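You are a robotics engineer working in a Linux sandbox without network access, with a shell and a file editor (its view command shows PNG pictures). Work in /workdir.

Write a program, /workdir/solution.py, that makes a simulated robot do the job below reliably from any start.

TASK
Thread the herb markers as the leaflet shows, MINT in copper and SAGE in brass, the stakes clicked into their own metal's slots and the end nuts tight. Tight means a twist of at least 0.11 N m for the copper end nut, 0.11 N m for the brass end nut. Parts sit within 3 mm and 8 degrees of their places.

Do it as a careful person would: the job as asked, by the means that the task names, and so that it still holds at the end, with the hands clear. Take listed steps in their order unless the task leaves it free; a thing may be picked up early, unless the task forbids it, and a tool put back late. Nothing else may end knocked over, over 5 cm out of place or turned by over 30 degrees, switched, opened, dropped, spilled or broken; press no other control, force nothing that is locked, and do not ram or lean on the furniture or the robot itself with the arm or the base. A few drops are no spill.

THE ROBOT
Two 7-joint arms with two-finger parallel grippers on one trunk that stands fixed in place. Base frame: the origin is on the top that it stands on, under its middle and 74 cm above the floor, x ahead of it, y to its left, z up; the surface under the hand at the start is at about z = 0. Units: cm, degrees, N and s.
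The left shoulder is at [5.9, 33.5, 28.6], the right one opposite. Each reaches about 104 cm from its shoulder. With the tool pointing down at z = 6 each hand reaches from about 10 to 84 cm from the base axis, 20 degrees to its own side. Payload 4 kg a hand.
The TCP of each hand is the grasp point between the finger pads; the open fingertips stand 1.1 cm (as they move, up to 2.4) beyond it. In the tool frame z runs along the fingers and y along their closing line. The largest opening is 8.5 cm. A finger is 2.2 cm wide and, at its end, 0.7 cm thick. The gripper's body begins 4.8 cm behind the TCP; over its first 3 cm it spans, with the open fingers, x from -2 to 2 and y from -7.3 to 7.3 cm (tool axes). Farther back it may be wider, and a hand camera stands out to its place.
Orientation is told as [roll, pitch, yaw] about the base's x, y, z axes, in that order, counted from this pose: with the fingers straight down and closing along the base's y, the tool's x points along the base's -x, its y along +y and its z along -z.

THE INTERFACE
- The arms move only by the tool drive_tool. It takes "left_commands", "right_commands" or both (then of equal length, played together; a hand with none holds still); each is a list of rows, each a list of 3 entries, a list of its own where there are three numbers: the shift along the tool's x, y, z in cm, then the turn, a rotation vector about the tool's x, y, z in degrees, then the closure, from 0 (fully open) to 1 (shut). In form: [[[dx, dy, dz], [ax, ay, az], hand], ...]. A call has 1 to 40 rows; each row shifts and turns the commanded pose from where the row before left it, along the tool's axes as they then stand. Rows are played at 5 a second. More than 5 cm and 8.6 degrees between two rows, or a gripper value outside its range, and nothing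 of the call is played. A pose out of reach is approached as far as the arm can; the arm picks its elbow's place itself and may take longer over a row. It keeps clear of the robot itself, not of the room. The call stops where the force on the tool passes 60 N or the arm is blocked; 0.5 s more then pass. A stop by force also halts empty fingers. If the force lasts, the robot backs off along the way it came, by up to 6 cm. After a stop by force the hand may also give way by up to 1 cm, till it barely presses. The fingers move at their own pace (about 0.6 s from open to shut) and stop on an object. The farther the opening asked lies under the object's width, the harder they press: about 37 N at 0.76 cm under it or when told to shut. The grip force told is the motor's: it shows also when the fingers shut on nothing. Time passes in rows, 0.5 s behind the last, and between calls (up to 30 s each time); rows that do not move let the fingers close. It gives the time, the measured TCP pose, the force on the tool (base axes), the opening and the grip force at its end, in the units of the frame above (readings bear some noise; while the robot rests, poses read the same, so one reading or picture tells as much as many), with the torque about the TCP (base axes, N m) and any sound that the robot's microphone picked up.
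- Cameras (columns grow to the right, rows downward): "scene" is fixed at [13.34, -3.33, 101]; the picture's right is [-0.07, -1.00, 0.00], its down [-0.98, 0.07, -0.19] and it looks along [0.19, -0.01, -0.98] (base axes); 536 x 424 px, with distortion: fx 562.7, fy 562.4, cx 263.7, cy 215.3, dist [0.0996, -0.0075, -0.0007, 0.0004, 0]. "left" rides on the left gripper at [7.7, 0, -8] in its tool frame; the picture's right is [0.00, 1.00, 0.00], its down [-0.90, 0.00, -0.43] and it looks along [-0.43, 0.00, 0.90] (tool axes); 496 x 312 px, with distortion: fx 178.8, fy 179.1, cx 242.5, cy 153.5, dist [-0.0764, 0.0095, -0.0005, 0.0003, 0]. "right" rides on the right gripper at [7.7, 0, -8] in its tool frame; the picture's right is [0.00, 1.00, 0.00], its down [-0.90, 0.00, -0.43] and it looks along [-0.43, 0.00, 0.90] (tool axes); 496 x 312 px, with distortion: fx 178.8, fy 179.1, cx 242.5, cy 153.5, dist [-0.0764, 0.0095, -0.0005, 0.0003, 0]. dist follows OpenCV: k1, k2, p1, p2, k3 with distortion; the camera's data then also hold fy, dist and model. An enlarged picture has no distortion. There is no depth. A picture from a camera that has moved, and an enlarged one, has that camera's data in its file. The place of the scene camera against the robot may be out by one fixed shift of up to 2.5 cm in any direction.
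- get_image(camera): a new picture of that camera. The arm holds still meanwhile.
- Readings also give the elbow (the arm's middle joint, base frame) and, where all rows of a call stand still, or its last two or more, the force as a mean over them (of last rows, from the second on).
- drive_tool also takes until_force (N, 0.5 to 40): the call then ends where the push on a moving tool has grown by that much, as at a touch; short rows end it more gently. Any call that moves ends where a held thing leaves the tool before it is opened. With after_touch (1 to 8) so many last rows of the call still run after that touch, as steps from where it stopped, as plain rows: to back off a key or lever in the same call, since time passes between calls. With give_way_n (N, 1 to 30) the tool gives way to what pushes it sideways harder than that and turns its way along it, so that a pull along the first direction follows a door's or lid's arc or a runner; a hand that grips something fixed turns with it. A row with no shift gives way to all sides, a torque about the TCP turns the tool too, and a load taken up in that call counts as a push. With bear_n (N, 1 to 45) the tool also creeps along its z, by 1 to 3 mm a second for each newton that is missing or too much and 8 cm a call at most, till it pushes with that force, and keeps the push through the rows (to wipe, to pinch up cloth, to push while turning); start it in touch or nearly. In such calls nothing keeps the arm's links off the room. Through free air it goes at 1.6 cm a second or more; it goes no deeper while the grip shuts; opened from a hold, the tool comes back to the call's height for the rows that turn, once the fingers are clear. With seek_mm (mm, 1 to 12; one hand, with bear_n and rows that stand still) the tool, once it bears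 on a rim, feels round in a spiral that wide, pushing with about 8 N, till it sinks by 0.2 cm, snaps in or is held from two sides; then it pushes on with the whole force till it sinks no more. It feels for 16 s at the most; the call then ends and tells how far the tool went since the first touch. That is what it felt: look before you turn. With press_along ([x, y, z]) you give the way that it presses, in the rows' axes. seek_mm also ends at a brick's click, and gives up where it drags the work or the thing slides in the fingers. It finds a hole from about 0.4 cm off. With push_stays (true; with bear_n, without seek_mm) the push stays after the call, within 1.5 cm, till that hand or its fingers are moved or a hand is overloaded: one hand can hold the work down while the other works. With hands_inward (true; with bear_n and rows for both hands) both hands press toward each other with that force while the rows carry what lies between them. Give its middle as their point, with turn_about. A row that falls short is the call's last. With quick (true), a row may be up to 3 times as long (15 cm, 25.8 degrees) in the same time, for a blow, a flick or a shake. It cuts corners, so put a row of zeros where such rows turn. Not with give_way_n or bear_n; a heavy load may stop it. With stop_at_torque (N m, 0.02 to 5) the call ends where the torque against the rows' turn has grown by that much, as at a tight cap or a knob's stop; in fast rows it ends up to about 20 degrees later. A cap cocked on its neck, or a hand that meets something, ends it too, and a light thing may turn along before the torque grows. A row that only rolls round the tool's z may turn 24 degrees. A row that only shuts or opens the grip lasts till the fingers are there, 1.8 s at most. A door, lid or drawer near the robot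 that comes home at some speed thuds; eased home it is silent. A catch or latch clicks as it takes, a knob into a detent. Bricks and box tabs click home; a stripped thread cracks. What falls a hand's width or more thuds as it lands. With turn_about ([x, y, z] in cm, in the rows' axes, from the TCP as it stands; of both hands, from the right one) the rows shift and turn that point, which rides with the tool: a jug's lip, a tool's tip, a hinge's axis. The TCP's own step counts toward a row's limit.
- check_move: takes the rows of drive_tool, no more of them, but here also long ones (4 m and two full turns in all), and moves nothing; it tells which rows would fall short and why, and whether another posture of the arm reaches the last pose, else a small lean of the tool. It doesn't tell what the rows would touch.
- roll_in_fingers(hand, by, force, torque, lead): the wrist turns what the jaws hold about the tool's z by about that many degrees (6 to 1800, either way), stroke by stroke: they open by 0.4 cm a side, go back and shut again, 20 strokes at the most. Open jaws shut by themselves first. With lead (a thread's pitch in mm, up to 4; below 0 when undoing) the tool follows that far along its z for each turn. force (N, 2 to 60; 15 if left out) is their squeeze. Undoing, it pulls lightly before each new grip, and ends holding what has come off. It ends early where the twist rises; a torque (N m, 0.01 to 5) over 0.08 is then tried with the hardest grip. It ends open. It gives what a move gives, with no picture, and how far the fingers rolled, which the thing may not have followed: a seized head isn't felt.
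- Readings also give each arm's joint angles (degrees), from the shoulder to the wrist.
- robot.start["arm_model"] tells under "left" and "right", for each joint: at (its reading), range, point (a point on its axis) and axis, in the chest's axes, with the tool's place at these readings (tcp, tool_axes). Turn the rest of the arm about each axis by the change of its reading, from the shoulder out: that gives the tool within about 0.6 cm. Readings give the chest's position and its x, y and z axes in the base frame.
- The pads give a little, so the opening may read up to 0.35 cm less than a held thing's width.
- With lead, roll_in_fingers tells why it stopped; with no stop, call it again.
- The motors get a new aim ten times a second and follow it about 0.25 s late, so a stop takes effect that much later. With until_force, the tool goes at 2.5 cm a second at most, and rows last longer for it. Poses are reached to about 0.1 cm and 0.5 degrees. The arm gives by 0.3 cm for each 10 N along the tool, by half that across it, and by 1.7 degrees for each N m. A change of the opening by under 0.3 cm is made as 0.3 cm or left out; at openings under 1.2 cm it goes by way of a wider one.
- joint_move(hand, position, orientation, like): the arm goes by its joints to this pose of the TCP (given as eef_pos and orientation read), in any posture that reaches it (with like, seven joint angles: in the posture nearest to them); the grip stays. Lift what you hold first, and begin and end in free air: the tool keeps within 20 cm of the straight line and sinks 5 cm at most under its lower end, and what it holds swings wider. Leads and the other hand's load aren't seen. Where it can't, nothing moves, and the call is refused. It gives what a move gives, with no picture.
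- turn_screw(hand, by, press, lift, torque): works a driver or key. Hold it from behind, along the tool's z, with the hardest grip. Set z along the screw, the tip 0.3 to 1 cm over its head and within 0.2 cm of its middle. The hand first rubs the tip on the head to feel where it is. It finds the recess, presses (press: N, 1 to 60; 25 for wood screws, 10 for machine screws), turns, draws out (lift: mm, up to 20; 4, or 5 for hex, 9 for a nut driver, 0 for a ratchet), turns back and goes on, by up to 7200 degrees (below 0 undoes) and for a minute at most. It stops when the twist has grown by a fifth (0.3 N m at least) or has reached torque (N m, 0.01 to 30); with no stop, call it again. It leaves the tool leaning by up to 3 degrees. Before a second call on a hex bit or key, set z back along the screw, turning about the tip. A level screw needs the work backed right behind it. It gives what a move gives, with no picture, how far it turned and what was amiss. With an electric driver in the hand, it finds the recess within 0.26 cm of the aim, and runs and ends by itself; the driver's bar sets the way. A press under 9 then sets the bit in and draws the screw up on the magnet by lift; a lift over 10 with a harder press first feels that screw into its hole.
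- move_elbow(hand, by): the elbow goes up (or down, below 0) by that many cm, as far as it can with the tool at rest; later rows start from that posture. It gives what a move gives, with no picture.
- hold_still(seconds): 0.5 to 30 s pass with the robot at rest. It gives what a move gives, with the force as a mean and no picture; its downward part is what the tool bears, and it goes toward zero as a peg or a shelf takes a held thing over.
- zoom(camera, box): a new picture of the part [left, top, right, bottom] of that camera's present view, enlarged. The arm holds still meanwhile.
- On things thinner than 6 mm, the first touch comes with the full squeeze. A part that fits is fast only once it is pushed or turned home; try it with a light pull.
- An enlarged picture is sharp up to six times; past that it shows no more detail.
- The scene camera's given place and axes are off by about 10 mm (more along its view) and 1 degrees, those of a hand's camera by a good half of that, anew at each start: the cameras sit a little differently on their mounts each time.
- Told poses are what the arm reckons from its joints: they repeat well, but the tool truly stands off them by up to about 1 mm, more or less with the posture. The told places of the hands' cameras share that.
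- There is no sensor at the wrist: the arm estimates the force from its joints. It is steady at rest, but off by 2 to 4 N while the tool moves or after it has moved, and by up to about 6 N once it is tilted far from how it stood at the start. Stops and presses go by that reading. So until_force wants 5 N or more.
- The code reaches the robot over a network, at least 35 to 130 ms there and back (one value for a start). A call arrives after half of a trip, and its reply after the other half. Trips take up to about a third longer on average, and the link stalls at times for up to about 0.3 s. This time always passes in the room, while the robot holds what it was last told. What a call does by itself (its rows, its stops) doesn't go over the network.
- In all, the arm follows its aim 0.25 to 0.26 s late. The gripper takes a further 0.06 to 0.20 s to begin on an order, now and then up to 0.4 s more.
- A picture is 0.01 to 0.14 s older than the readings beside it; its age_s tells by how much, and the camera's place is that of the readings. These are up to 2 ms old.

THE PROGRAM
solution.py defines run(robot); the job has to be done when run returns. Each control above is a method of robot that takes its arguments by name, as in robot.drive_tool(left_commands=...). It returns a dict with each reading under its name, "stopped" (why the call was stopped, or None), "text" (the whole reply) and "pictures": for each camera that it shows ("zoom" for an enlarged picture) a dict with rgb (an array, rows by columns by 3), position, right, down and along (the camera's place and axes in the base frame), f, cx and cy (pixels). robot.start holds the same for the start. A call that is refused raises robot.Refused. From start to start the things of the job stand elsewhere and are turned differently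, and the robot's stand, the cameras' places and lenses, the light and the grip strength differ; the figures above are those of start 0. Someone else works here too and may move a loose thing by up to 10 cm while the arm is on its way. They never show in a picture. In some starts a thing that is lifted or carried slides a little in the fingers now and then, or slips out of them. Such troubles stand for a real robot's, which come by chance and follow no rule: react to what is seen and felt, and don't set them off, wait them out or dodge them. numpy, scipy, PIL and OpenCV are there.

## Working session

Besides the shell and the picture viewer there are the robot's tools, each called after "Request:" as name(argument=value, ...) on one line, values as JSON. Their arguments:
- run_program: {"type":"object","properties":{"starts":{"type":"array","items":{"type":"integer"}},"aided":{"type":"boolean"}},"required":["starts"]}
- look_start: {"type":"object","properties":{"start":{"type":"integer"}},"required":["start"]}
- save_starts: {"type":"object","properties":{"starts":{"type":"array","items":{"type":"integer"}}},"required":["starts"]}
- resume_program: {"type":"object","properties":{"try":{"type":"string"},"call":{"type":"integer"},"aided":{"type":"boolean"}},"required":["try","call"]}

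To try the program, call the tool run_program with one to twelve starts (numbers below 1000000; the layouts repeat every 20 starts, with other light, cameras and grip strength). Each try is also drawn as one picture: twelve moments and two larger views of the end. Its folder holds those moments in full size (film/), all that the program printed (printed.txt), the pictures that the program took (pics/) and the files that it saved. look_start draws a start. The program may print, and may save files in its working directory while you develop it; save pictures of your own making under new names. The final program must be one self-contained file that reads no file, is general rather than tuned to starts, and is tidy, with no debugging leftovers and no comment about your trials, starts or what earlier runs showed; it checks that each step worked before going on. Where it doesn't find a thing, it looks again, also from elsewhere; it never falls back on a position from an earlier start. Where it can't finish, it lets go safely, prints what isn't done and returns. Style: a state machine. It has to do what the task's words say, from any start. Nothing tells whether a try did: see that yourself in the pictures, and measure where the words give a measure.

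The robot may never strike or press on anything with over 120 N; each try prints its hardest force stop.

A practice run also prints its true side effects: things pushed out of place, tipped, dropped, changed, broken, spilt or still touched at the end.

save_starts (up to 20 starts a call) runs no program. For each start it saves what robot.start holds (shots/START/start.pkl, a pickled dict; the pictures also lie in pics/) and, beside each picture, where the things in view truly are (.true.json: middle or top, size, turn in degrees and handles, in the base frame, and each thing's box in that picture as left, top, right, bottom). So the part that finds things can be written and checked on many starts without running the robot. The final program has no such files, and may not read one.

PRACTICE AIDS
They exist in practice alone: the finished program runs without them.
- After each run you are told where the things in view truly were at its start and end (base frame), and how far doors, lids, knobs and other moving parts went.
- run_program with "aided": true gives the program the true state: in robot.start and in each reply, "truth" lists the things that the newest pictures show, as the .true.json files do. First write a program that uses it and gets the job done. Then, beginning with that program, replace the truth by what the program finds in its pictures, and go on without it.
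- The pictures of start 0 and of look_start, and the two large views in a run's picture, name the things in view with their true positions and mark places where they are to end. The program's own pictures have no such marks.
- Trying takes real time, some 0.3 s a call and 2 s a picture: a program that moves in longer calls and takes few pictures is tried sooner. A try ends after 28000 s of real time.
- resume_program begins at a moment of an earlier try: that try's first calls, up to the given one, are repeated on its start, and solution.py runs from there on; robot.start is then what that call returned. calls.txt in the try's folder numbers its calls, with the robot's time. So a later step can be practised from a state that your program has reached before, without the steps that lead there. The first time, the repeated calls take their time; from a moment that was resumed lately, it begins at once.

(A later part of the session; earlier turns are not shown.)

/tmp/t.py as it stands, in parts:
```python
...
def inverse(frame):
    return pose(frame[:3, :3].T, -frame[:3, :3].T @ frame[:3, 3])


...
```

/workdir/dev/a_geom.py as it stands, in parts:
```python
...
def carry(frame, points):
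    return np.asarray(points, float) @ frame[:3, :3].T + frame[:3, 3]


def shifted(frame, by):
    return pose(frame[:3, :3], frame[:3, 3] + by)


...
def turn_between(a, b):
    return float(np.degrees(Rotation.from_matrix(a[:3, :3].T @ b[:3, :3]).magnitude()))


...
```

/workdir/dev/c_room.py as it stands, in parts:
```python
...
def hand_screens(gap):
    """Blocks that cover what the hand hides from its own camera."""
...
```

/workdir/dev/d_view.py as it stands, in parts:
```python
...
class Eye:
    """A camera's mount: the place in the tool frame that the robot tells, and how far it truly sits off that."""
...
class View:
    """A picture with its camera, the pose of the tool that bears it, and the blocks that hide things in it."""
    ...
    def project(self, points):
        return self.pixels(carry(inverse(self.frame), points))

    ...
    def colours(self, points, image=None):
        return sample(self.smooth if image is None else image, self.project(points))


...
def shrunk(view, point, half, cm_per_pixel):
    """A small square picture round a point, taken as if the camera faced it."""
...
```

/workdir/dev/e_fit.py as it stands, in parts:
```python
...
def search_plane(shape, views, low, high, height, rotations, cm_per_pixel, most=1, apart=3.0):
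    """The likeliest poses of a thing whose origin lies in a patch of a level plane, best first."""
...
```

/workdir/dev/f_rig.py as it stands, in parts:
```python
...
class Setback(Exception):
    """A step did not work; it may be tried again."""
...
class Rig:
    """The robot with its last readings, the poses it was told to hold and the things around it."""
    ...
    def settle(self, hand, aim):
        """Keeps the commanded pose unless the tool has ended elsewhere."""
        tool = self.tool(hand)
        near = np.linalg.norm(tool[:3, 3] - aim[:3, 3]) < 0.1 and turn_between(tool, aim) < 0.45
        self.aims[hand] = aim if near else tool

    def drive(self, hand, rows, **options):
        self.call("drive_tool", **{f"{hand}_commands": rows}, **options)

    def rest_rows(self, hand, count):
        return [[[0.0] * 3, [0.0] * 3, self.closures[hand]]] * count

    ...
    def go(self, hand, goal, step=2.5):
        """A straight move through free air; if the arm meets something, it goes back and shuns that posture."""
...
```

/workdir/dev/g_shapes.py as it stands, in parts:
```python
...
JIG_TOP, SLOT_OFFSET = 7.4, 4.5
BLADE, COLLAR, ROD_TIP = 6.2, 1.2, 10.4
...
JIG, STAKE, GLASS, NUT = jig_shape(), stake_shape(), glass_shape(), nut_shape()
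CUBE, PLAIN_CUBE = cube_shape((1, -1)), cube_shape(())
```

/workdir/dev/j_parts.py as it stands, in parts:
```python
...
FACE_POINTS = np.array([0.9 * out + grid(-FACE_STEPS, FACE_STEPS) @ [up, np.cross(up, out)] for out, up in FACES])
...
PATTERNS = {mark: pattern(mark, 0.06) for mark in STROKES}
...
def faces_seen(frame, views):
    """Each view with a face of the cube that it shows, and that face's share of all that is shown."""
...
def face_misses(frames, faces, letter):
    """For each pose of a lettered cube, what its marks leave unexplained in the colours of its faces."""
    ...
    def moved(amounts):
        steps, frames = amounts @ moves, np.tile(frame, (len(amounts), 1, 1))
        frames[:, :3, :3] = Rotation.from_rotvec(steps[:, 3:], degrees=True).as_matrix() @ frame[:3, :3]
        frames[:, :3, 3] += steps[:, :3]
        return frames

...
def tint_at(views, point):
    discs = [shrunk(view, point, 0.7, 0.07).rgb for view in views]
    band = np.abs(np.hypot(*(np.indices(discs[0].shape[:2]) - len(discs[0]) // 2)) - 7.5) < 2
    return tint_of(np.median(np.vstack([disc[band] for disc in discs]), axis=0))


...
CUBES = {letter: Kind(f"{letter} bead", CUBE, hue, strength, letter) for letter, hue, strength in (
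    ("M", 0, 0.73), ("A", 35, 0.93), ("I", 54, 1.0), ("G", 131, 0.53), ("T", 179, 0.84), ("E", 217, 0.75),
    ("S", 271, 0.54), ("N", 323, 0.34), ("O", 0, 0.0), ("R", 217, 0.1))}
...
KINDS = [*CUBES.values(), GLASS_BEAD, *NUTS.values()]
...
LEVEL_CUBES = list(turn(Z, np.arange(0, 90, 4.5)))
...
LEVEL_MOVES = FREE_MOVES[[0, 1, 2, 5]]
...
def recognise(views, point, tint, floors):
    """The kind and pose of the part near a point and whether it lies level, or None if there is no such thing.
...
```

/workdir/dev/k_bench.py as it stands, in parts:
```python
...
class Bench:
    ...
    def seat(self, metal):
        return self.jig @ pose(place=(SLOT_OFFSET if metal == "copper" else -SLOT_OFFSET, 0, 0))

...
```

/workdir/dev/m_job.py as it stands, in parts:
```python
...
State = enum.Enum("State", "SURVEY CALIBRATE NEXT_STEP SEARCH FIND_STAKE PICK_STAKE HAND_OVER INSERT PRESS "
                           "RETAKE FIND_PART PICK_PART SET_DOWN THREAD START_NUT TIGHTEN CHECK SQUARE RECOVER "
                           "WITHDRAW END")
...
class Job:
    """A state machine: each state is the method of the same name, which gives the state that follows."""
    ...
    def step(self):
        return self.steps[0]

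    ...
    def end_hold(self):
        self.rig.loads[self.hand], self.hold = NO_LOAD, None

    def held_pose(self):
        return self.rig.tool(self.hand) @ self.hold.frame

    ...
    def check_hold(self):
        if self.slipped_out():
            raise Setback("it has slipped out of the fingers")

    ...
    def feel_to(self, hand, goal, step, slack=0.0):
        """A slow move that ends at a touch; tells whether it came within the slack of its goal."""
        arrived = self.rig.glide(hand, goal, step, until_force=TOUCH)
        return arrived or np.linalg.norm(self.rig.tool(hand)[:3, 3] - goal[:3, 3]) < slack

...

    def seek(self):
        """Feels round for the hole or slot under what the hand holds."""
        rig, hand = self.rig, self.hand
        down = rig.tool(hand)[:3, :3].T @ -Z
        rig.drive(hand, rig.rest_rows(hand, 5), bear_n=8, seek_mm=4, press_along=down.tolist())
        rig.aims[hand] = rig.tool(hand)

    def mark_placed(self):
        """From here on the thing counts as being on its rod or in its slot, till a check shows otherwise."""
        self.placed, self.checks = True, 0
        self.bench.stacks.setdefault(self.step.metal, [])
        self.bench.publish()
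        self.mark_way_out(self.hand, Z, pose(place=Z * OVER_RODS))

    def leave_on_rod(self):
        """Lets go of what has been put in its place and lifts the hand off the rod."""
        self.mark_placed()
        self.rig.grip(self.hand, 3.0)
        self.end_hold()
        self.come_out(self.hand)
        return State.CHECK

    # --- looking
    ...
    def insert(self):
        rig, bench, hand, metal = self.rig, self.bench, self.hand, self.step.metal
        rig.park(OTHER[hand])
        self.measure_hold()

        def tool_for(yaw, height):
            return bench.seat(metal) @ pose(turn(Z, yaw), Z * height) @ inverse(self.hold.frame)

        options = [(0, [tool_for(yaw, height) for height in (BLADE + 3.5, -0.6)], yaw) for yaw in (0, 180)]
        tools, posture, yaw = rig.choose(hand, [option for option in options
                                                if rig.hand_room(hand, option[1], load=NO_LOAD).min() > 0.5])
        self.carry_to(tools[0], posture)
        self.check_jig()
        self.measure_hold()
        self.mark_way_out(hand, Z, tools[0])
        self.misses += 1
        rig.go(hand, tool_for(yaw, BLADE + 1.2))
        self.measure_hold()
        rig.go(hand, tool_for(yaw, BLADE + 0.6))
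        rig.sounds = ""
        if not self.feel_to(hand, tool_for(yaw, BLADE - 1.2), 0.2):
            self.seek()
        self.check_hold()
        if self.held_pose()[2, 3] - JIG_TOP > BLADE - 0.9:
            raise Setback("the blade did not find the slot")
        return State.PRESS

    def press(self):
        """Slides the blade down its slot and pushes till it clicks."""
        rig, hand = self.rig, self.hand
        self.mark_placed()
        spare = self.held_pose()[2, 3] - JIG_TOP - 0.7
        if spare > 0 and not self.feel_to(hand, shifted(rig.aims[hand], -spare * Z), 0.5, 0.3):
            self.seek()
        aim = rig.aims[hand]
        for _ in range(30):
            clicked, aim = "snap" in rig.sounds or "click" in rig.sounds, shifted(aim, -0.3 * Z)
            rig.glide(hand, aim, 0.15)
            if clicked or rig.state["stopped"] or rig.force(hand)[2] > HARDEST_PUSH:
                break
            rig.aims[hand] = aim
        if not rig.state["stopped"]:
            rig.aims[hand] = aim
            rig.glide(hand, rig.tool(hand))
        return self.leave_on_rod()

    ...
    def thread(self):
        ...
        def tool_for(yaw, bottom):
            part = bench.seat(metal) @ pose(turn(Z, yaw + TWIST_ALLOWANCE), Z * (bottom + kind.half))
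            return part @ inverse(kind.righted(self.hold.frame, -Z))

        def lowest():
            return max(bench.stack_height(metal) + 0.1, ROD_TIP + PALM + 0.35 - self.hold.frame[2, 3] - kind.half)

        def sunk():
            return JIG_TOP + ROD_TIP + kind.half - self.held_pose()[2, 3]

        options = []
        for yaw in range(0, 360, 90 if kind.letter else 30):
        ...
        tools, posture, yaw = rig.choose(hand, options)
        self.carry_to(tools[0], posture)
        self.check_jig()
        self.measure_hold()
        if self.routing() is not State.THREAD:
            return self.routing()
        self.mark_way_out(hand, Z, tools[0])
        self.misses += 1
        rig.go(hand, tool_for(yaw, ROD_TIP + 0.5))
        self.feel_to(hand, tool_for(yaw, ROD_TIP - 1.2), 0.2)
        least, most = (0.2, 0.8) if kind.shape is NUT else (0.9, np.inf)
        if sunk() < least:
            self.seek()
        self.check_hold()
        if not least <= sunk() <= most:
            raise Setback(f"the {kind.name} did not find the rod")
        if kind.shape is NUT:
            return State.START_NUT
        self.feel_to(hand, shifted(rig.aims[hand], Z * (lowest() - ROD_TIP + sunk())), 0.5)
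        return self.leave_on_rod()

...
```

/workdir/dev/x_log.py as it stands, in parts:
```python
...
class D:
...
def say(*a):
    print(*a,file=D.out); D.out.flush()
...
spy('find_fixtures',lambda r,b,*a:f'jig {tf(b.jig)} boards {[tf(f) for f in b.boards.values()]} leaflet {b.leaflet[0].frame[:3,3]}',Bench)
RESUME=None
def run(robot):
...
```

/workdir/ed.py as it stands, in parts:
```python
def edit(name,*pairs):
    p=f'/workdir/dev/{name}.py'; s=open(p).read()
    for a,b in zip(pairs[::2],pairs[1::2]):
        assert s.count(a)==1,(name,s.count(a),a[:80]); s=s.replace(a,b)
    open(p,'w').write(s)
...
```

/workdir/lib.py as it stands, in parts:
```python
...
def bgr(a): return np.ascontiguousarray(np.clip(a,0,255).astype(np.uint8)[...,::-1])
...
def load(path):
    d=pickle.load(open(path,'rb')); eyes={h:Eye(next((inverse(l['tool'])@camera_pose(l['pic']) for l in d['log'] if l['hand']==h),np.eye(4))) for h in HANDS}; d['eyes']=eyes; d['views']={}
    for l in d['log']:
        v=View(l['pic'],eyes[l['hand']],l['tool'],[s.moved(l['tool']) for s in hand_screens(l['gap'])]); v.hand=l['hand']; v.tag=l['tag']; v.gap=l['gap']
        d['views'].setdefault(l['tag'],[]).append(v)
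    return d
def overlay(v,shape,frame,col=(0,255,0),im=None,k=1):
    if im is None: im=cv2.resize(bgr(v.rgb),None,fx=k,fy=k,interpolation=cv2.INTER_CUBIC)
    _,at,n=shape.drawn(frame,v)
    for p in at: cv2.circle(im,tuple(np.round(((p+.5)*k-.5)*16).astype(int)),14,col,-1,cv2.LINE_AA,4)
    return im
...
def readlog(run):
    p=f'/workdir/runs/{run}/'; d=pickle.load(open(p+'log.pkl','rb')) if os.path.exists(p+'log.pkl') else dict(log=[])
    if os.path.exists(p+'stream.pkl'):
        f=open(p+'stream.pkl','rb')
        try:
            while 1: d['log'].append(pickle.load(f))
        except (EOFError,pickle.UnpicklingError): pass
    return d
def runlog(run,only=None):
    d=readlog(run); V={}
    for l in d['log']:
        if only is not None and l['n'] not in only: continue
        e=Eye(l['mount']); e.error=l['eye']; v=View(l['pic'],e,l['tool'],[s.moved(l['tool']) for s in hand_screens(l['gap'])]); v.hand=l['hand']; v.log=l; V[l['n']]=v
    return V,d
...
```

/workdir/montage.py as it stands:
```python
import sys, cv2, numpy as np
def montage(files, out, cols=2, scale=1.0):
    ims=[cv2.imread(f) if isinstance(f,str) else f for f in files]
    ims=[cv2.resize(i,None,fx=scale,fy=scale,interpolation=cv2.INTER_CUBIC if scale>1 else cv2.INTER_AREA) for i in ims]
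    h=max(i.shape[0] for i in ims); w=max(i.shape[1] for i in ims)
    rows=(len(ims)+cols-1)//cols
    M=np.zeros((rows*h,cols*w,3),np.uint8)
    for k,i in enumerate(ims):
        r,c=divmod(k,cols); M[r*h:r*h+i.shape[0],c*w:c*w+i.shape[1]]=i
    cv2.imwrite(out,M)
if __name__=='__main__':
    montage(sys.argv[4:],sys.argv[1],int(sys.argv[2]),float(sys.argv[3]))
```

```bash
cd /workdir; cat lib.py | head -60; cat t56.py; cat dev/d_view.py
```

```text
# offline helpers (dev only)
import glob, pickle, os
for f in sorted(glob.glob('/workdir/dev/[a-w]_*.py')): exec(compile(open(f).read(),f,'exec'))
from montage import montage
np.set_printoptions(precision=2,suppress=True,linewidth=170)
def bgr(a): return np.ascontiguousarray(np.clip(a,0,255).astype(np.uint8)[...,::-1])
def ortho(v,x0,x1,y0,y1,z=0,res=.25):
    xs=np.arange(x1,x0,-res); ys=np.arange(y1,y0,-res); P=grid(xs,ys,[z]).reshape(len(xs),len(ys),3)
    im=bgr(v.colours(P,v.rgb)); at=v.project(P); loc=carry(inverse(v.frame),P)
    im[~((at>=0)&(at<v.size)).all(-1)|(loc[...,2]<.35*np.linalg.norm(loc,axis=-1))]=0
    for x in range(int(np.ceil(x0/10))*10,int(x1),10): cv2.line(im,(0,int((x1-x)/res)),(8,int((x1-x)/res)),(0,0,255)); cv2.putText(im,str(x),(8,int((x1-x)/res)+3),0,.35,(0,0,255))
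    for y in range(int(np.ceil(y0/10))*10,int(y1),10): cv2.line(im,(int((y1-y)/res),im.shape[0]-1),(int((y1-y)/res),im.shape[0]-30),(0,0,255)); cv2.putText(im,str(y),(int((y1-y)/res)+1,im.shape[0]-3),0,.35,(0,0,255))
    return im
def load(path):
    d=pickle.load(open(path,'rb')); eyes={h:Eye(next((inverse(l['tool'])@camera_pose(l['pic']) for l in d['log'] if l['hand']==h),np.eye(4))) for h in HANDS}; d['eyes']=eyes; d['views']={}
    for l in d['log']:
        v=View(l['pic'],eyes[l['hand']],l['tool'],[s.moved(l['tool']) for s in hand_screens(l['gap'])]); v.hand=l['hand']; v.tag=l['tag']; v.gap=l['gap']
        d['views'].setdefault(l['tag'],[]).append(v)
    return d
def overlay(v,shape,frame,col=(0,255,0),im=None,k=1):
    if im is None: im=cv2.resize(bgr(v.rgb),None,fx=k,fy=k,interpolation=cv2.INTER_CUBIC)
    _,at,n=shape.drawn(frame,v)
    for p in at: cv2.circle(im,tuple(np.round(((p+.5)*k-.5)*16).astype(int)),14,col,-1,cv2.LINE_AA,4)
    return im
def crop(v,im,P,half,k=1,out=200):
    c=(v.project(np.array(P))+.5)*k-.5; h=half*v.scale(P)*k; s=out/(2*h)
    return cv2.warpAffine(im,np.array([[s,0,out/2-c[0]*s],[0,s,out/2-c[1]*s]]),(out,out),flags=cv2.INTER_AREA)
def dims(make,p0,items,iters=3,reach=.06,names=None):
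    """items: (frame, views, freedom, eye). alternates pose fits with a joint linear step on the dimensions."""
    p=np.array(p0,float)
    for it in range(iters):
        S=make(p); H=np.eye(len(p))*10; g=np.zeros(len(p)); q=[]
        for item in items:
            fr,views,free,eye=item
            fr,a=fit(S,fr,views,free,(reach,reach*.7),eye=eye); item[0]=fr; q.append(a); Js=[];rs=[];ws=[]
            for v in views:
                px=max(reach*v.scale(fr[:3,3]),2); pts,n,t,c,off=edges_near(S,fr,v,px)
                if len(pts)<5: continue
                f=lambda P,F=fr:(v.project(carry(F,P))*n).sum(1); base=f(pts); cols=[]; e=carry(inverse(fr),v.place); P0=S.outline(e)[0]
                idx=[np.argmin(np.linalg.norm(P0-x,axis=1)) for x in pts]
                for k in range(len(p)):
                    P1=make(p+1e-5*np.eye(len(p))[k]).outline(e)[0]
                    cols.append((f(P1[idx])-base)/1e-5 if len(P1)==len(P0) else base*0)
                cols+=[(f(pts,fr@nudge(1e-5*e6))-base)/1e-5 for e6 in np.eye(6)]
                if eye:
                    e0=eye.error
                    for e6 in np.eye(6): eye.error=e0@nudge(1e-5*e6); cols.append((f(pts)-base)/1e-5)
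                    eye.error=e0
                Js.append(np.column_stack(cols)); rs.append(off); ws.append(c/(1+(off/(px/2))**2)**2)
            J=np.vstack(Js); r=np.concatenate(rs); w=np.concatenate(ws); A=(J.T*w)@J; b=(J.T*w)@r; n_=len(p)
            sp=np.array(list(free)+([.8,.8,.8,1,1,1] if eye else []))*np.resize([1,1,1]+[np.pi/180]*3,J.shape[1]-n_)
            Bi=np.linalg.inv(A[n_:,n_:]+np.diag(sp**-2.)); H+=A[:n_,:n_]-A[:n_,n_:]@Bi@A[n_:,:n_]; g+=b[:n_]-A[:n_,n_:]@Bi@b[n_:]
        p=p+np.linalg.solve(H,g); print(np.array2string(p,precision=3),'agree',np.round(np.mean(q),2),np.round(np.min(q),2))
    return p
def loadall(ss=(0,1,3,4,5,6,7,8,9)):
    E=pickle.load(open('/workdir/data/eyes.pkl','rb')); D={}
    for s in ss:
        D[s]=load(f'/workdir/data/{s}.pkl')
        for h in HANDS: D[s]['eyes'][h].error=E[s][h]
    return D
# t56.py NNN : the last CHECK zoom of each cube step, per try
from lib import *
import sys,re
rows=[]
for p in sorted(glob.glob(f'/workdir/runs/{sys.argv[1]}_start*'),key=lambda p:int(re.search(r'start(\d+)',p)[1])):
    L=open(p+'/trace.txt').read().split('\n'); want={}; cur=None
    for l in L:
        m=re.match(r'== (\w+) after #(\d+) t=(\d+) : ?(.*)',l)
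        if m: cur=(m[1],m[4][:6])
        m=re.match(r'  #(\d+) zoom',l)
        if m and cur and cur[0]=='CHECK' and cur[1][1:]==' bead': want[cur[1][0]]=int(m[1])
    d=readlog(p.split('/')[-1]); ims={l['n']:l for l in d['log']}; row=[]
    for c in 'MINTSAGE':
        if c not in want: row.append(np.zeros((110,110,3),np.uint8)); continue
        l=ims[want[c]]; v=View(l['pic'],Eye(l['mount']),l['tool']); v.eye.error=l['eye']; P=l['drawn'][-1][1][:3,3]
        s=shrunk(v,P,1.7,1.7/54.6); up=s.project(np.array([P,P+Z])); a=np.degrees(np.arctan2(*(up[1]-up[0])*(1,-1)))
        row.append(cv2.warpAffine(bgr(s.rgb),cv2.getRotationMatrix2D((54,54),a,1),(110,110)))
    rows.append(np.hstack(row))
cv2.imwrite('v/m.png',np.vstack(rows))


# ---------------------------------------------------------------- pictures

def camera_pose(picture):
    return pose(np.column_stack([picture[k] for k in ("right", "down", "along")]), picture["position"])


class Eye:
    """A camera's mount: the place in the tool frame that the robot tells, and how far it truly sits off that."""

    def __init__(self, mount=np.eye(4)):
        self.mount, self.error = mount, np.eye(4)


class View:
    """A picture with its camera, the pose of the tool that bears it, and the blocks that hide things in it."""

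    def __init__(self, picture, eye, tool, screens=()):
        self.rgb = np.asarray(picture["rgb"], np.float32)
        self.smooth = cv2.GaussianBlur(self.rgb, (0, 0), 0.8)
        self.size = np.array(self.rgb.shape[1::-1])
        self.focal = np.array([picture["f"], picture.get("fy", picture["f"])], float)
        self.centre = np.array([picture["cx"], picture["cy"]], float)
        self.lens = np.array(picture.get("dist", np.zeros(5)), float)
        self.eye, self.tool, self.told, self.screens = eye, tool, tool @ eye.mount, list(screens)

    @property
    def frame(self):
        return self.told @ self.eye.error

    @property
    def place(self):
        return self.frame[:3, 3]

    def pixels(self, local):
        """Where points given in the camera's own axes fall in the picture."""
        flat = local[..., :2] / np.maximum(local[..., 2:], 1e-3)
        if self.lens.any():
            k1, k2, p1, p2, k3 = self.lens
            x, y = flat[..., 0], flat[..., 1]
            r2 = x * x + y * y
            flat = flat * (1 + r2 * (k1 + r2 * (k2 + r2 * k3)))[..., None] + np.stack(
                [2 * p1 * x * y + p2 * (r2 + 2 * x * x), p1 * (r2 + 2 * y * y) + 2 * p2 * x * y], axis=-1)
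        return flat * self.focal + self.centre

    def project(self, points):
        return self.pixels(carry(inverse(self.frame), points))

    def scale(self, point):
        """Pixels to a cm at a point."""
        return self.focal[0] / max(carry(inverse(self.frame), point)[2], 1.0)

    def frames(self, points):
        at = self.project(points)
        return ((at >= 1) & (at <= self.size - 2)).all(axis=-1)

    def shows(self, points):
        shown = self.frames(points)
        for screen in self.screens:
            shown &= ~screen.hides(self.place, points)
        return shown

    def colours(self, points, image=None):
        return sample(self.smooth if image is None else image, self.project(points))


def sample(image, at):
    """The image's values at an array of pixel places."""
    rows = np.clip(at, -1e4, 1e4).astype(np.float32).reshape(-1, at.shape[-2], 2)
    values = cv2.remap(image, rows, None, cv2.INTER_LINEAR, borderMode=cv2.BORDER_REPLICATE)
    return values.reshape(at.shape[:-1] + image.shape[2:])


def from_above(view, low, high, height, cm_per_pixel):
    """The same picture as the camera would have taken it looking straight down on a patch of a level plane."""
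    xs, ys = np.arange(high[0], low[0], -cm_per_pixel), np.arange(high[1], low[1], -cm_per_pixel)
    plane = grid(xs, ys, [height]).reshape(len(xs), len(ys), 3)
    blur = 0.45 * cm_per_pixel * view.scale(plane.mean(axis=(0, 1)))
    source = cv2.GaussianBlur(view.rgb, (0, 0), blur) if blur > 0.5 else view.rgb
    x, y, z = view.place
    picture = {"rgb": view.colours(plane, source), "f": (z - height) / cm_per_pixel,
               "cx": (high[1] - y) / cm_per_pixel, "cy": (high[0] - x) / cm_per_pixel}
    out = View(picture, Eye(), pose(np.column_stack([-Y, -X, -Z]), view.place))
    out.plane, out.seen = plane, view.shows(plane)
    return out


def shrunk(view, point, half, cm_per_pixel):
    """A small square picture round a point, taken as if the camera faced it."""
    count = int(half / cm_per_pixel)
    far = np.linalg.norm(point - view.place)
    axes = swing(view.frame[:3, 2], point - view.place) @ view.frame[:3, :3]
    steps = np.arange(-count, count + 1) * cm_per_pixel
    plane = (point + grid(steps, steps) @ axes[:, 1::-1].T).reshape(len(steps), len(steps), 3)
    blur = 0.45 * cm_per_pixel * view.scale(point)
    source = cv2.GaussianBlur(view.rgb, (0, 0), blur) if blur > 0.5 else view.rgb
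    picture = {"rgb": view.colours(plane, source), "f": far / cm_per_pixel, "cx": count, "cy": count}
    out = View(picture, Eye(), pose(axes, view.place), view.screens)
    out.seen = view.frames(plane)
    return out
```

```bash
cd /workdir; tail -30 lib.py | grep -A14 "def readlog\|def runlog" | head -40; cat > t69.py <<'EOF'
from lib import *
V,d=runlog('028_start82',(458,460,462,464,456))
print(type(V), list(V)[:8])
import sys
_rc=read_cube
def read_cube(views,seeds,letters,moves):
    r=_rc(views,seeds,letters,moves); print('  seeds',[s[:3,3] for s in seeds],letters,'->',r[0],r[1][:3,3],r[1][:3,2],round(r[2],3)); return r
p=np.array([25.8,9.58,1.7])
for a,b in((458,460),(462,464)):
    vs=[V[a],V[b]]; t=tint_at([V[456]],p+.3*Z); print(t, tint_at(vs,p)); print(recognise(vs,p,t,[0.8]))
EOF
python3 t69.py
```

```text
def readlog(run):
    p=f'/workdir/runs/{run}/'; d=pickle.load(open(p+'log.pkl','rb')) if os.path.exists(p+'log.pkl') else dict(log=[])
    if os.path.exists(p+'stream.pkl'):
        f=open(p+'stream.pkl','rb')
        try:
            while 1: d['log'].append(pickle.load(f))
        except (EOFError,pickle.UnpicklingError): pass
    return d
def runlog(run,only=None):
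    d=readlog(run); V={}
    for l in d['log']:
        if only is not None and l['n'] not in only: continue
        e=Eye(l['mount']); e.error=l['eye']; v=View(l['pic'],e,l['tool'],[s.moved(l['tool']) for s in hand_screens(l['gap'])]); v.hand=l['hand']; v.log=l; V[l['n']]=v
    return V,d
def tf(F): return f'{F[:3,3]} z{F[:3,2]} head {heading(F[:3,0]):.1f}'
def delta(F,F2): d=inverse(F)@F2; return np.r_[d[:3,3],np.degrees(Rotation.from_matrix(d[:3,:3]).as_rotvec())]
<class 'dict'> [456, 458, 460, 462, 464]
[ 0.26 -0.27] [ 0.28 -0.28]
None
[ 0.26 -0.27] [ 0.29 -0.3 ]
(<lib.Kind object at 0x7fe12cbfa7a0>, array([[-0.06, -0.37, -0.93, 25.73],
       [-0.09,  0.93, -0.37,  9.75],
       [ 0.99,  0.06, -0.08,  1.7 ],
       [ 0.  ,  0.  ,  0.  ,  1.  ]]), False)
```

```bash
cd /workdir; sed -i 's/^p=np.array/import lib; lib.read_cube=read_cube\np=np.array/; s/print(recognise(vs,p,t,\[0.8\]))/r=recognise(vs,p,t,[0.8]); print(r and (r[0].name,r[1][:3,3]))/' t69.py; python3 t69.py
```

```text
<class 'dict'> [456, 458, 460, 462, 464]
[ 0.26 -0.27] [ 0.28 -0.28]
  seeds [array([25.72,  9.68,  1.65]), array([25.9 ,  9.62,  1.65]), array([25.72,  9.68,  1.65])] ['N', 'S', 'M'] -> N [25.77  9.68  1.67] [-0.92 -0.38  0.  ] 0.755
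  seeds [array([25.66,  9.86,  2.  ]), array([25.9 ,  9.56,  2.  ]), array([26.14,  9.62,  2.  ]), array([25.84,  9.98,  2.  ]), array([25.72,  9.8 ,  2.  ]), array([26.02,  9.74,  2.  ])] ['N', 'S', 'M'] -> N [25.78  9.68  1.68] [0.93 0.38 0.05] 0.766
None
[ 0.26 -0.27] [ 0.29 -0.3 ]
  seeds [array([25.72,  9.68,  1.65]), array([25.72,  9.68,  1.65]), array([27.58, 10.82,  1.65])] ['N', 'S', 'M'] -> M [27.53 10.81  1.57] [0. 0. 1.] 0.754
  seeds [array([25.54,  9.5 ,  2.  ]), array([25.48,  9.74,  2.  ]), array([25.84,  9.86,  2.  ]), array([25.84, 10.1 ,  2.  ]), array([25.6 ,  9.92,  2.  ]), array([27.4 , 10.64,  2.  ])] ['N', 'S', 'M'] -> N [25.73  9.75  1.7 ] [-0.93 -0.37 -0.08] 0.818
('N bead', array([25.73,  9.75,  1.7 ]))
```

```bash
cd /workdir; cat > t70.py <<'EOF'
from lib import *
V,d=runlog('028_start82',(458,460,462,464,456))
p=np.array([25.8,9.58,1.7]); vs=[shrunk(V[n],p,3.0,.04) for n in (458,460)]
seeds=search_plane(PLAIN_CUBE,[V[458],V[460]],p[:2]-2.8,p[:2]+2.8,1.65,LEVEL_CUBES,.06,3,.2)
l,F,m=read_cube(vs,seeds,['N'],LEVEL_MOVES); print(m)
ims=[]
for v,k,w in faces_seen(F,vs):
    mm=1-(face_misses(F[None],[(v,k,1.0)],'N')**2).sum(); print(k,round(w,2),round(mm,2))
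    a=v.colours(carry(F,FACE_POINTS[k])[None])[0].reshape(18,18,3); P=PATTERNS['N' if k<4 else 'hole'].reshape(18,18); P=(P-P.min())/np.ptp(P)*255
    ims.append(cv2.resize(np.vstack([bgr(a),bgr(np.dstack([P]*3))]),None,fx=8,fy=8,interpolation=cv2.INTER_NEAREST))
cv2.imwrite('v/m.png',np.hstack(ims))
EOF
python3 t70.py
```

```text
0.755175796925204
0 0.28 0.96
1 0.13 0.33
4 0.15 0.53
0 0.28 0.94
3 0.16 0.65
```

View /workdir/v/m.png

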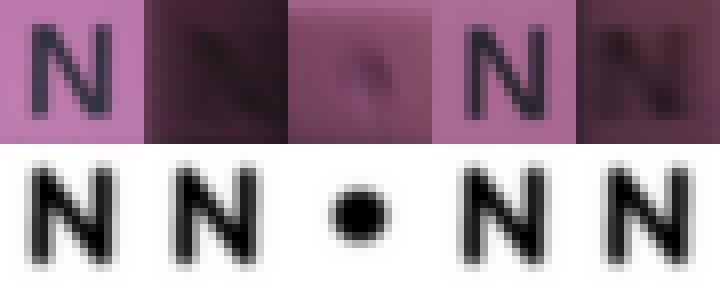

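```bash
cd /workdir; cat > mkrec.py <<'EOF'
# builds data/rec.pkl : all logged recognise calls with truth
from lib import *
import re,sys
out=open('data/rec.pkl','wb'); n=0
for p in sorted(glob.glob('runs/0[2-9][0-9]_start*')):
    run=p.split('/')[-1]
    if not os.path.exists(p+'/stream.pkl') or not os.path.exists(p+'/log.pkl'): continue
    rows=[]; zs=[]; at=None
    for l in open(p+'/trace.txt'):
        m=re.match(r'== \w+ after #(\d+)',l)
        if m: at=int(m[1])
        m=re.match(r'  #(\d+) zoom',l)
        if m: zs.append(int(m[1]))
        m=re.match(r'    recognise: \[([^]]*)\] floors \[([^]]*)\] -> (\S+)',l)
        if m: rows.append((at,zs[-2:],np.array(m[1].split(),float),[float(x) for x in m[2].split(',')],m[3]))
    if not rows: continue
    d=readlog(run); L={l['n']:l for l in d['log']}
    for at,zs,P,fl,got in rows:
        if at not in d['marks'] or not all(z in L for z in zs): continue
        sp=min(pickle.loads(d['marks'][at])['spots'],key=lambda s:np.linalg.norm(s['place']-P))
        ts=[t for z in zs for t in (L[z]['truth'] or []) if 'centre' in t and ('bead' in t['name'] or 'nut' in t['name'])]
        if L[zs[0]]['truth'] is None: continue
        pickle.dump(dict(run=run,zs=zs,P=P,floors=fl,got=got,tint=sp['tint'],truth=[(t['name'],t['centre']) for t in ts],views=[{k:L[z][k] for k in('pic','mount','eye','tool','gap')} for z in zs]),out); n+=1
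print(n)
EOF
python3 mkrec.py; ls -la data/rec.pkl; df -h /workdir | tail -1
cat > evrec.py <<'EOF'
# evrec.py TAG PART OF : runs recognise over data/rec.pkl
from lib import *
import lib,sys
tag,part,of=sys.argv[1],int(sys.argv[2]),int(sys.argv[3]); f=open('data/rec.pkl','rb'); res={}; i=-1; last=[]
_rc=lib.read_cube
def rc(*a):
    r=_rc(*a); last.append((r[0],round(r[2],3))); return r
lib.read_cube=rc
while 1:
    try: c=pickle.load(f); i+=1
    except EOFError: break
    if i%of!=part: continue
    vs=[]
    for l in c['views']:
        e=Eye(l['mount']); e.error=l['eye']; vs.append(View(l['pic'],e,l['tool'],[s.moved(l['tool']) for s in hand_screens(l['gap'])]))
    last.clear(); r=recognise(vs,c['P'],c['tint'],c['floors'])
    res[i]=dict({k:v for k,v in c.items() if k!='views'},r=r and (r[0].name,r[1],r[2]),m=list(last),seen=r and tint_at(vs,r[1][:3,3]))
pickle.dump(res,open(f'data/ev_{tag}_{part}.pkl','wb'))
EOF
export OMP_NUM_THREADS=1 OPENBLAS_NUM_THREADS=1; (python3 evrec.py old 0 2 & python3 evrec.py old 1 2; wait; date) 
```

```text
979
-rw-r--r-- 1 agent agent 912487858 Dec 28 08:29 data/rec.pkl
/dev/vda        252G  8.4G   73G  11% /
Still running in the background as job /tmp/bash_jobs.1000/6bf0dd86ba37 (pid 28441).
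```

```bash
cd /workdir; cat ed.py; cp -r dev /tmp/dev_ctx9; python3 - <<'EOF'
from ed import *
edit('f_rig','''        """Keeps the commanded pose unless the tool has ended elsewhere."""
        tool = self.tool(hand)
        near = np.linalg.norm(tool[:3, 3] - aim[:3, 3]) < 0.1 and turn_between(tool, aim) < 0.45
        self.aims[hand] = aim if near else tool
''','''        """Notes the commanded pose: the aim, unless the move was stopped or has ended elsewhere."""
        tool = self.tool(hand)
        near = np.linalg.norm(tool[:3, 3] - aim[:3, 3]) < 0.4 and turn_between(tool, aim) < 2
        self.aims[hand] = aim if near and not self.state["stopped"] else tool

    def corrected(self, hand, goal):
        """The aim that brings the tool to a goal close by, if it stays as far off its aim as it is now."""
        return self.aims[hand] @ inverse(self.tool(hand)) @ goal
''')
edit('m_job','''    def seek(self):
        """Feels round for the hole or slot under what the hand holds."""
        rig, hand = self.rig, self.hand
        down = rig.tool(hand)[:3, :3].T @ -Z
        rig.drive(hand, rig.rest_rows(hand, 5), bear_n=8, seek_mm=4, press_along=down.tolist())
        rig.aims[hand] = rig.tool(hand)
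''','''    def ease_in(self, level):
        """Gets what is held past a rim and under a height: first by bearing on it, then by feeling round as well."""
        rig, hand = self.rig, self.hand
        for search in ({}, {"seek_mm": 4}):
            if self.held_pose()[2, 3] > level:
                down = rig.tool(hand)[:3, :3].T @ -Z
                rig.drive(hand, rig.rest_rows(hand, 10), bear_n=8, press_along=down.tolist(), **search)
                rig.aims[hand] = rig.tool(hand)
        self.check_hold()
        return self.held_pose()[2, 3] <= level
''','''        rig.go(hand, tool_for(yaw, BLADE + 0.6))
        rig.sounds = ""
        if not self.feel_to(hand, tool_for(yaw, BLADE - 1.2), 0.2):
            self.seek()
        self.check_hold()
        if self.held_pose()[2, 3] - JIG_TOP > BLADE - 0.9:
''','''        rig.go(hand, rig.corrected(hand, tool_for(yaw, BLADE + 0.6)))
        rig.sounds = ""
        self.feel_to(hand, shifted(rig.aims[hand], -1.8 * Z), 0.2)
        if not self.ease_in(JIG_TOP + BLADE - 0.9):
''','''        if spare > 0 and not self.feel_to(hand, shifted(rig.aims[hand], -spare * Z), 0.5, 0.3):
            self.seek()
''','''        if spare > 0:
            self.feel_to(hand, shifted(rig.aims[hand], -spare * Z), 0.5)
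            self.ease_in(JIG_TOP + 1.1)
''','''        rig.go(hand, tool_for(yaw, ROD_TIP + 0.5))
        self.feel_to(hand, tool_for(yaw, ROD_TIP - 1.2), 0.2)
        least, most = (0.2, 0.8) if kind.shape is NUT else (0.9, np.inf)
        if sunk() < least:
            self.seek()
        self.check_hold()
        if not least <= sunk() <= most:
            raise Setback(f"the {kind.name} did not find the rod")
        if kind.shape is NUT:
            return State.START_NUT
        self.feel_to(hand, shifted(rig.aims[hand], Z * (lowest() - ROD_TIP + sunk())), 0.5)
''','''        rig.go(hand, tool_for(yaw, ROD_TIP + 1.2))
        rig.go(hand, rig.corrected(hand, tool_for(yaw, ROD_TIP + 0.5)))
        self.feel_to(hand, shifted(rig.aims[hand], -1.7 * Z), 0.2)
        on_tip, (least, most) = JIG_TOP + ROD_TIP + kind.half, (0.2, 0.8) if kind.shape is NUT else (0.9, np.inf)
        if not self.ease_in(on_tip - least) or self.held_pose()[2, 3] < on_tip - most:
            raise Setback(f"the {kind.name} did not find the rod")
        if kind.shape is NUT:
            return State.START_NUT
        self.feel_to(hand, shifted(rig.aims[hand], Z * (JIG_TOP + lowest() + kind.half - self.held_pose()[2, 3])), 0.5)
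''','''        def sunk():
            return JIG_TOP + ROD_TIP + kind.half - self.held_pose()[2, 3]

''','','''            self.end_hold()
            if self.failed in (State.INSERT, State.THREAD) and self.hand in self.ways_out:
                self.mark_placed()
''','''            self.end_hold()
            if np.linalg.norm((self.last_seen - self.bench.seat(self.step.metal)[:3, 3])[:2]) < 3:
                self.mark_placed()
''')
EOF
grep -n "mark_placed" dev/m_job.py
```

```text
def edit(name,*pairs):
    p=f'/workdir/dev/{name}.py'; s=open(p).read()
    for a,b in zip(pairs[::2],pairs[1::2]):
        assert s.count(a)==1,(name,s.count(a),a[:80]); s=s.replace(a,b)
    open(p,'w').write(s)
def between(name,a,b,new):
    p=f'/workdir/dev/{name}.py'; s=open(p).read(); i=s.index(a); j=s.index(b,i) if b else len(s)
    open(p,'w').write(s[:i]+new+s[j:])
171:    def mark_placed(self):
180:        self.mark_placed()
360:        self.mark_placed()
507:        self.mark_placed()
605:                self.mark_placed()
```

```bash
cd /workdir; python3 - <<'EOF'
from ed import *
edit('m_job','''        for search in ({}, {"seek_mm": 4}):
            if self.held''','''        for search in ({}, {"seek_mm": 4}):
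            self.check_hold()
            if self.held''')
edit('x_log','''RESUME=None''','''_go=Rig.go; _feel=Job.feel_to
def foot(j,tag):
    if D.state in('insert','thread') and j.hold:
        F=inverse(j.bench.seat(j.step.metal))@j.held_pose(); k=j.step.kind
        say('    foot',tag,carry(F,(-k.half*np.sign(F[2,2]) if k else -BLADE)*Z),'off aim',(j.rig.tool(j.hand)-j.rig.aims[j.hand])[:3,3],round(turn_between(j.rig.tool(j.hand),j.rig.aims[j.hand]),2))
def go(self,*a,**k): _go(self,*a,**k); foot(D.job,'go')
def feel(self,*a,**k): r=_feel(self,*a,**k); foot(self,'feel'); return r
Rig.go=go; Job.feel_to=feel
RESUME=None''')
EOF
cat /tmp/bash_jobs.1000/6bf0dd86ba37/stdout
```

```text
979
-rw-r--r-- 1 agent agent 912487858 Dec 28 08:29 data/rec.pkl
/dev/vda        252G  8.4G   73G  11% /
```

```bash
cd /workdir; cat > cmprec.py <<'EOF'
from lib import *
import sys,collections
N={'red':'M','orange':'A','yellow':'I','green':'G','teal':'T','blue':'E','purple':'S','pink':'N','white':'O','grey':'R'}
def name(t): w=t.split(); return N[w[0]]+' bead' if 'letter' in t else 'glass bead' if 'glass' in t else t
def judge(c):
    ts=[(name(n),np.array(p)) for n,p in c['truth']]
    if c['r']:
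        n,p=min(ts,key=lambda t:np.linalg.norm(t[1]-c['r'][1][:3,3]),default=('none',np.zeros(3))); e=np.linalg.norm(p-c['r'][1][:3,3])
        return ('ok' if n==c['r'][0] and e<.45 else 'WRONG',f"{c['r'][0]} for {n} e {e:.2f}")
    n,p=min(ts,key=lambda t:np.linalg.norm(t[1]-c['P']),default=('none',np.zeros(3)))
    return ('MISS',n) if np.linalg.norm(p-c['P'])<1.5 else ('none','')
if __name__=='__main__':
  for tag in sys.argv[1:]:
    R={}
    for f in glob.glob(f'data/ev_{tag}_*.pkl'): R.update(pickle.load(open(f,'rb')))
    J={i:judge(c) for i,c in R.items()}; print(tag,collections.Counter(j[0] for j in J.values()))
    for i in sorted(J):
        if J[i][0] in('WRONG','MISS'): print('  ',i,R[i]['run'],R[i]['zs'],*J[i],[(a,float(b)) for a,b in R[i]['m']])
    for k in CUBES:
        ms=sorted(max(b for a,b in c['m']) for i,c in R.items() if J[i][0]=='ok' and c['r'][0]==k+' bead'); print(k,len(ms),np.array(ms[:3]),np.median(ms),end=' | ')
    print('\nbest cube match with nothing there',np.array(sorted(max(b for a,b in c['m']) for i,c in R.items() if J[i][0]=='none')[-8:]))
    print('best cube match on rounds',np.array(sorted(max(b for a,b in c['m']) for i,c in R.items() if J[i][0]=='ok' and c['r'][0][1]!=' ')[-8:]))
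EOF
python3 cmprec.py old
```

```text
old Counter({'ok': 580, 'none': 310, 'MISS': 58, 'WRONG': 31})
   3 020_start0 [208, 210] MISS O bead [('O', 0.598), ('R', 0.656)]
   5 020_start0 [238, 240] MISS E bead [('E', 0.684), ('E', 0.645)]
   6 020_start0 [244, 246] MISS E bead [('E', 0.682), ('E', 0.585)]
   7 020_start0 [248, 250] MISS E bead [('E', 0.662), ('E', 0.668)]
   12 020_start0 [275, 277] MISS E bead [('E', 0.738), ('E', 0.579)]
   21 020_start0 [322, 324] MISS R bead [('R', 0.655), ('R', 0.657)]
   29 020_start0 [360, 362] WRONG O bead for O bead e 0.95 [('O', 0.782), ('R', 0.525)]
   30 020_start0 [366, 368] MISS black bead board [('R', 0.722), ('R', 0.618)]
   31 020_start0 [370, 372] MISS black bead board [('E', 0.774), ('R', 0.582)]
   32 020_start0 [374, 376] MISS E bead [('T', 0.739), ('T', 0.5)]
   33 020_start0 [378, 380] MISS black bead board [('E', 0.568), ('E', 0.61)]
   41 020_start0 [416, 418] MISS S bead [('S', 0.649), ('S', 0.602)]
   45 020_start0 [439, 441] MISS R bead [('R', 0.659), ('R', 0.616)]
   46 020_start0 [443, 445] MISS T bead [('T', 0.669), ('G', 0.635)]
   47 020_start0 [447, 449] MISS N bead [('N', 0.744), ('M', 0.586)]
   53 020_start0 [482, 484] MISS R bead [('R', 0.661), ('R', 0.655)]
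   55 020_start0 [490, 492] MISS R bead [('R', 0.64), ('R', 0.62)]
   56 020_start0 [494, 496] WRONG E bead for E bead e 0.70 [('E', 0.828), ('E', 0.834)]
   57 020_start0 [501, 503] WRONG E bead for E bead e 0.94 [('E', 0.83), ('E', 0.678)]
   58 020_start0 [520, 522] MISS E bead [('E', 0.684), ('E', 0.642)]
   59 020_start0 [526, 528] MISS E bead [('E', 0.68), ('A', 0.691)]
   60 020_start0 [530, 532] MISS E bead [('E', 0.666), ('E', 0.595)]
   61 020_start0 [534, 536] MISS E bead [('E', 0.666), ('E', 0.619)]
   62 020_start0 [542, 544] MISS E bead [('E', 0.623), ('R', 0.644)]
   63 020_start0 [546, 548] MISS E bead [('E', 0.707), ('E', 0.637)]
   65 020_start0 [561, 563] MISS E bead [('E', 0.686), ('A', 0.7)]
   67 020_start0 [572, 574] WRONG brass end nut for glass bead e 0.97 [('M', 0.51), ('M', 0.488)]
   68 020_start0 [579, 581] MISS black bead board [('R', 0.576), ('R', 0.58)]
   69 020_start0 [583, 585] MISS black bead board [('R', 0.747), ('R', 0.557)]
   70 020_start0 [589, 591] MISS E bead [('E', 0.659), ('A', 0.708)]
   71 020_start0 [593, 595] MISS E bead [('E', 0.705), ('E', 0.646)]
   72 020_start0 [598, 600] MISS E bead [('T', 0.776), ('E', 0.608)]
   74 020_start0 [606, 608] MISS E bead [('T', 0.776), ('E', 0.608)]
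   76 020_start0 [614, 616] MISS E bead [('T', 0.806), ('E', 0.643)]
   78 020_start0 [629, 631] MISS E bead [('E', 0.66), ('A', 0.707)]
   79 020_start0 [638, 640] MISS R bead [('R', 0.66), ('R', 0.627)]
   80 020_start0 [642, 644] WRONG R bead for O bead e 5.12 [('R', 0.835)]
   82 020_start0 [651, 653] MISS R bead [('R', 0.688), ('R', 0.622)]
   84 020_start0 [660, 662] WRONG brass end nut for glass bead e 1.03 [('A', 0.531), ('A', 0.507)]
   89 020_start0 [684, 686] MISS S bead [('S', 0.637), ('S', 0.561)]
   91 020_start0 [696, 698] WRONG brass end nut for glass bead e 0.88 [('A', 0.53), ('M', 0.492)]
   95 020_start0 [715, 717] MISS R bead [('R', 0.654), ('R', 0.622)]
   96 020_start0 [719, 721] MISS G bead [('G', 0.663), ('G', 0.585)]
   97 020_start0 [723, 725] MISS T bead [('T', 0.672), ('G', 0.639)]
   98 020_start0 [728, 730] WRONG brass end nut for glass bead e 0.79 [('M', 0.53), ('A', 0.573)]
   99 020_start0 [733, 735] MISS N bead [('N', 0.727), ('M', 0.65)]
   110 020_start3 [334, 336] WRONG N bead for none e 15.20 [('N', 0.912)]
   172 020_start6 [284, 286] WRONG O bead for R bead e 5.19 [('O', 0.894)]
   241 021_start0 [508, 510] WRONG brass end nut for glass bead e 0.81 [('A', 0.442), ('A', 0.303)]
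   247 021_start0 [543, 545] WRONG R bead for O bead e 5.18 [('R', 0.932)]
   266 021_start0 [652, 654] MISS glass bead [('A', 0.397), ('I', 0.515)]
   272 021_start0 [683, 685] MISS glass bead [('A', 0.422), ('M', 0.447)]
   273 021_start0 [688, 690] MISS glass bead [('R', 0.474), ('O', 0.465)]
   289 021_start0 [774, 776] WRONG brass end nut for glass bead e 0.99 [('I', 0.324), ('I', 0.266)]
   291 021_start0 [786, 788] WRONG copper end nut for glass bead e 0.97 [('A', 0.364), ('M', 0.453)]
   341 021_start22 [431, 433] WRONG O bead for none e 31.72 [('O', 0.919)]
   342 021_start22 [435, 437] WRONG R bead for none e 29.47 [('R', 0.942)]
   347 021_start22 [464, 466] WRONG S bead for none e 13.39 [('S', 0.963)]
   349 021_start22 [486, 488] WRONG S bead for none e 13.41 [('S', 0.964)]
   352 021_start22 [513, 515] WRONG S bead for none e 13.39 [('S', 0.963)]
   521 022_start25 [145, 147] WRONG glass bead for none e 51.42 [('T', 0.444), ('T', 0.464)]
   618 028_start80 [242, 244] WRONG glass bead for none e 21.38 [('T', 0.476), ('G', 0.608)]
   629 028_start80 [394, 396] MISS A bead [('N', 0.78), ('N', 0.79)]
   686 028_start81 [547, 549] MISS S bead [('S', 0.722), ('E', 0.853)]
   712 028_start82 [458, 460] MISS N bead [('N', 0.755), ('N', 0.766)]
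   718 028_start82 [487, 489] WRONG S bead for R bead e 0.07 [('S', 0.821), ('N', 0.847)]
   720 028_start82 [497, 499] MISS N bead [('N', 0.754), ('N', 0.767)]
   721 028_start82 [501, 503] MISS N bead [('S', 0.752), ('N', 0.756)]
   722 028_start82 [505, 507] MISS N bead [('M', 0.847)]
   723 028_start82 [509, 511] WRONG E bead for R bead e 0.13 [('R', 0.809), ('E', 0.887)]
   729 028_start82 [545, 547] WRONG S bead for R bead e 0.12 [('S', 0.872)]
   730 028_start82 [553, 555] MISS N bead [('M', 0.813), ('N', 0.798)]
   731 028_start82 [557, 559] WRONG S bead for R bead e 0.14 [('S', 0.879)]
   732 028_start82 [561, 563] WRONG glass bead for N bead e 6.82 [('O', 0.396), ('R', 0.438)]
   745 028_start82 [644, 646] MISS N bead [('N', 0.527), ('S', 0.407)]
   746 028_start82 [650, 652] MISS N bead [('O', 0.437), ('R', 0.516)]
   747 028_start82 [660, 662] MISS N bead [('N', 0.501), ('N', 0.531)]
   748 028_start82 [665, 667] MISS N bead [('N', 0.682), ('N', 0.68)]
   749 028_start82 [669, 671] MISS N bead [('N', 0.712), ('S', 0.521)]
   752 028_start82 [685, 687] MISS N bead [('O', 0.54), ('O', 0.534)]
   755 028_start82 [702, 704] MISS N bead [('N', 0.503), ('N', 0.491)]
   758 028_start82 [725, 727] MISS N bead [('O', 0.437), ('R', 0.515)]
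   762 028_start82 [746, 748] MISS N bead [('N', 0.684), ('N', 0.436)]
   777 028_start82 [827, 829] MISS N bead [('O', 0.532), ('O', 0.532)]
   783 028_start83 [152, 154] WRONG glass bead for none e 42.61 [('I', 0.496), ('I', 0.539)]
   821 028_start84 [257, 259] WRONG glass bead for none e 16.14 [('T', 0.444), ('G', 0.476)]
   858 028_start85 [311, 313] WRONG glass bead for glass bead e 9.20 [('O', 0.43), ('R', 0.437)]
   863 028_start85 [337, 339] WRONG glass bead for glass bead e 9.20 [('R', 0.48), ('O', 0.439)]
   915 028_start87 [271, 273] WRONG glass bead for copper end nut e 14.43 [('R', 0.384), ('R', 0.451)]
M 65 [0.84 0.84 0.86] 0.909 | A 38 [0.83 0.84 0.85] 0.895 | I 30 [0.83 0.83 0.84] 0.8965000000000001 | G 52 [0.88 0.88 0.9 ] 0.9475 | T 56 [0.83 0.86 0.87] 0.9345000000000001 | E 50 [0.85 0.85 0.87] 0.9215 | S 34 [0.9  0.91 0.92] 0.95 | N 44 [0.81 0.82 0.82] 0.911 | O 10 [0.87 0.88 0.88] 0.8925000000000001 | R 8 [0.93 0.93 0.94] 0.9664999999999999 | 
best cube match with nothing there [0.66 0.66 0.67 0.67 0.7  0.73 0.75 0.78]
best cube match on rounds [0.6  0.6  0.61 0.61 0.62 0.63 0.64 0.66]
```

```bash
cd /workdir; cat > showrec.py <<'EOF'
from lib import *
import sys
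R={}
for f in glob.glob(f'data/ev_{sys.argv[1]}_*.pkl'): R.update(pickle.load(open(f,'rb')))
want=[int(a) for a in sys.argv[2:]]; f=open('data/rec.pkl','rb'); ims={}
for i in range(max(want)+1):
    c=pickle.load(f)
    if i in want:
        l=c['views'][0]; e=Eye(l['mount']); e.error=l['eye']; v=View(l['pic'],e,l['tool']); r=R[i]['r']
        im=overlay(v,next(k for k in KINDS if k.name==r[0]).shape,r[1]) if r else bgr(v.rgb)
        cv2.circle(im,tuple(v.project(c['P']).astype(int)),4,(0,0,255),-1)
        cv2.putText(im,f"{i} {r[0] if r else None} {c['tint']} {R[i]['seen']}",(4,20),0,.6,(0,255,255),2); ims[i]=im
montage([ims[i] for i in want],'v/m.png',4,.6)
EOF
python3 showrec.py old 521 618 783 821 858 863 915 732 629 686 241 266 272 289 110 347
```

```text
(no output)
```

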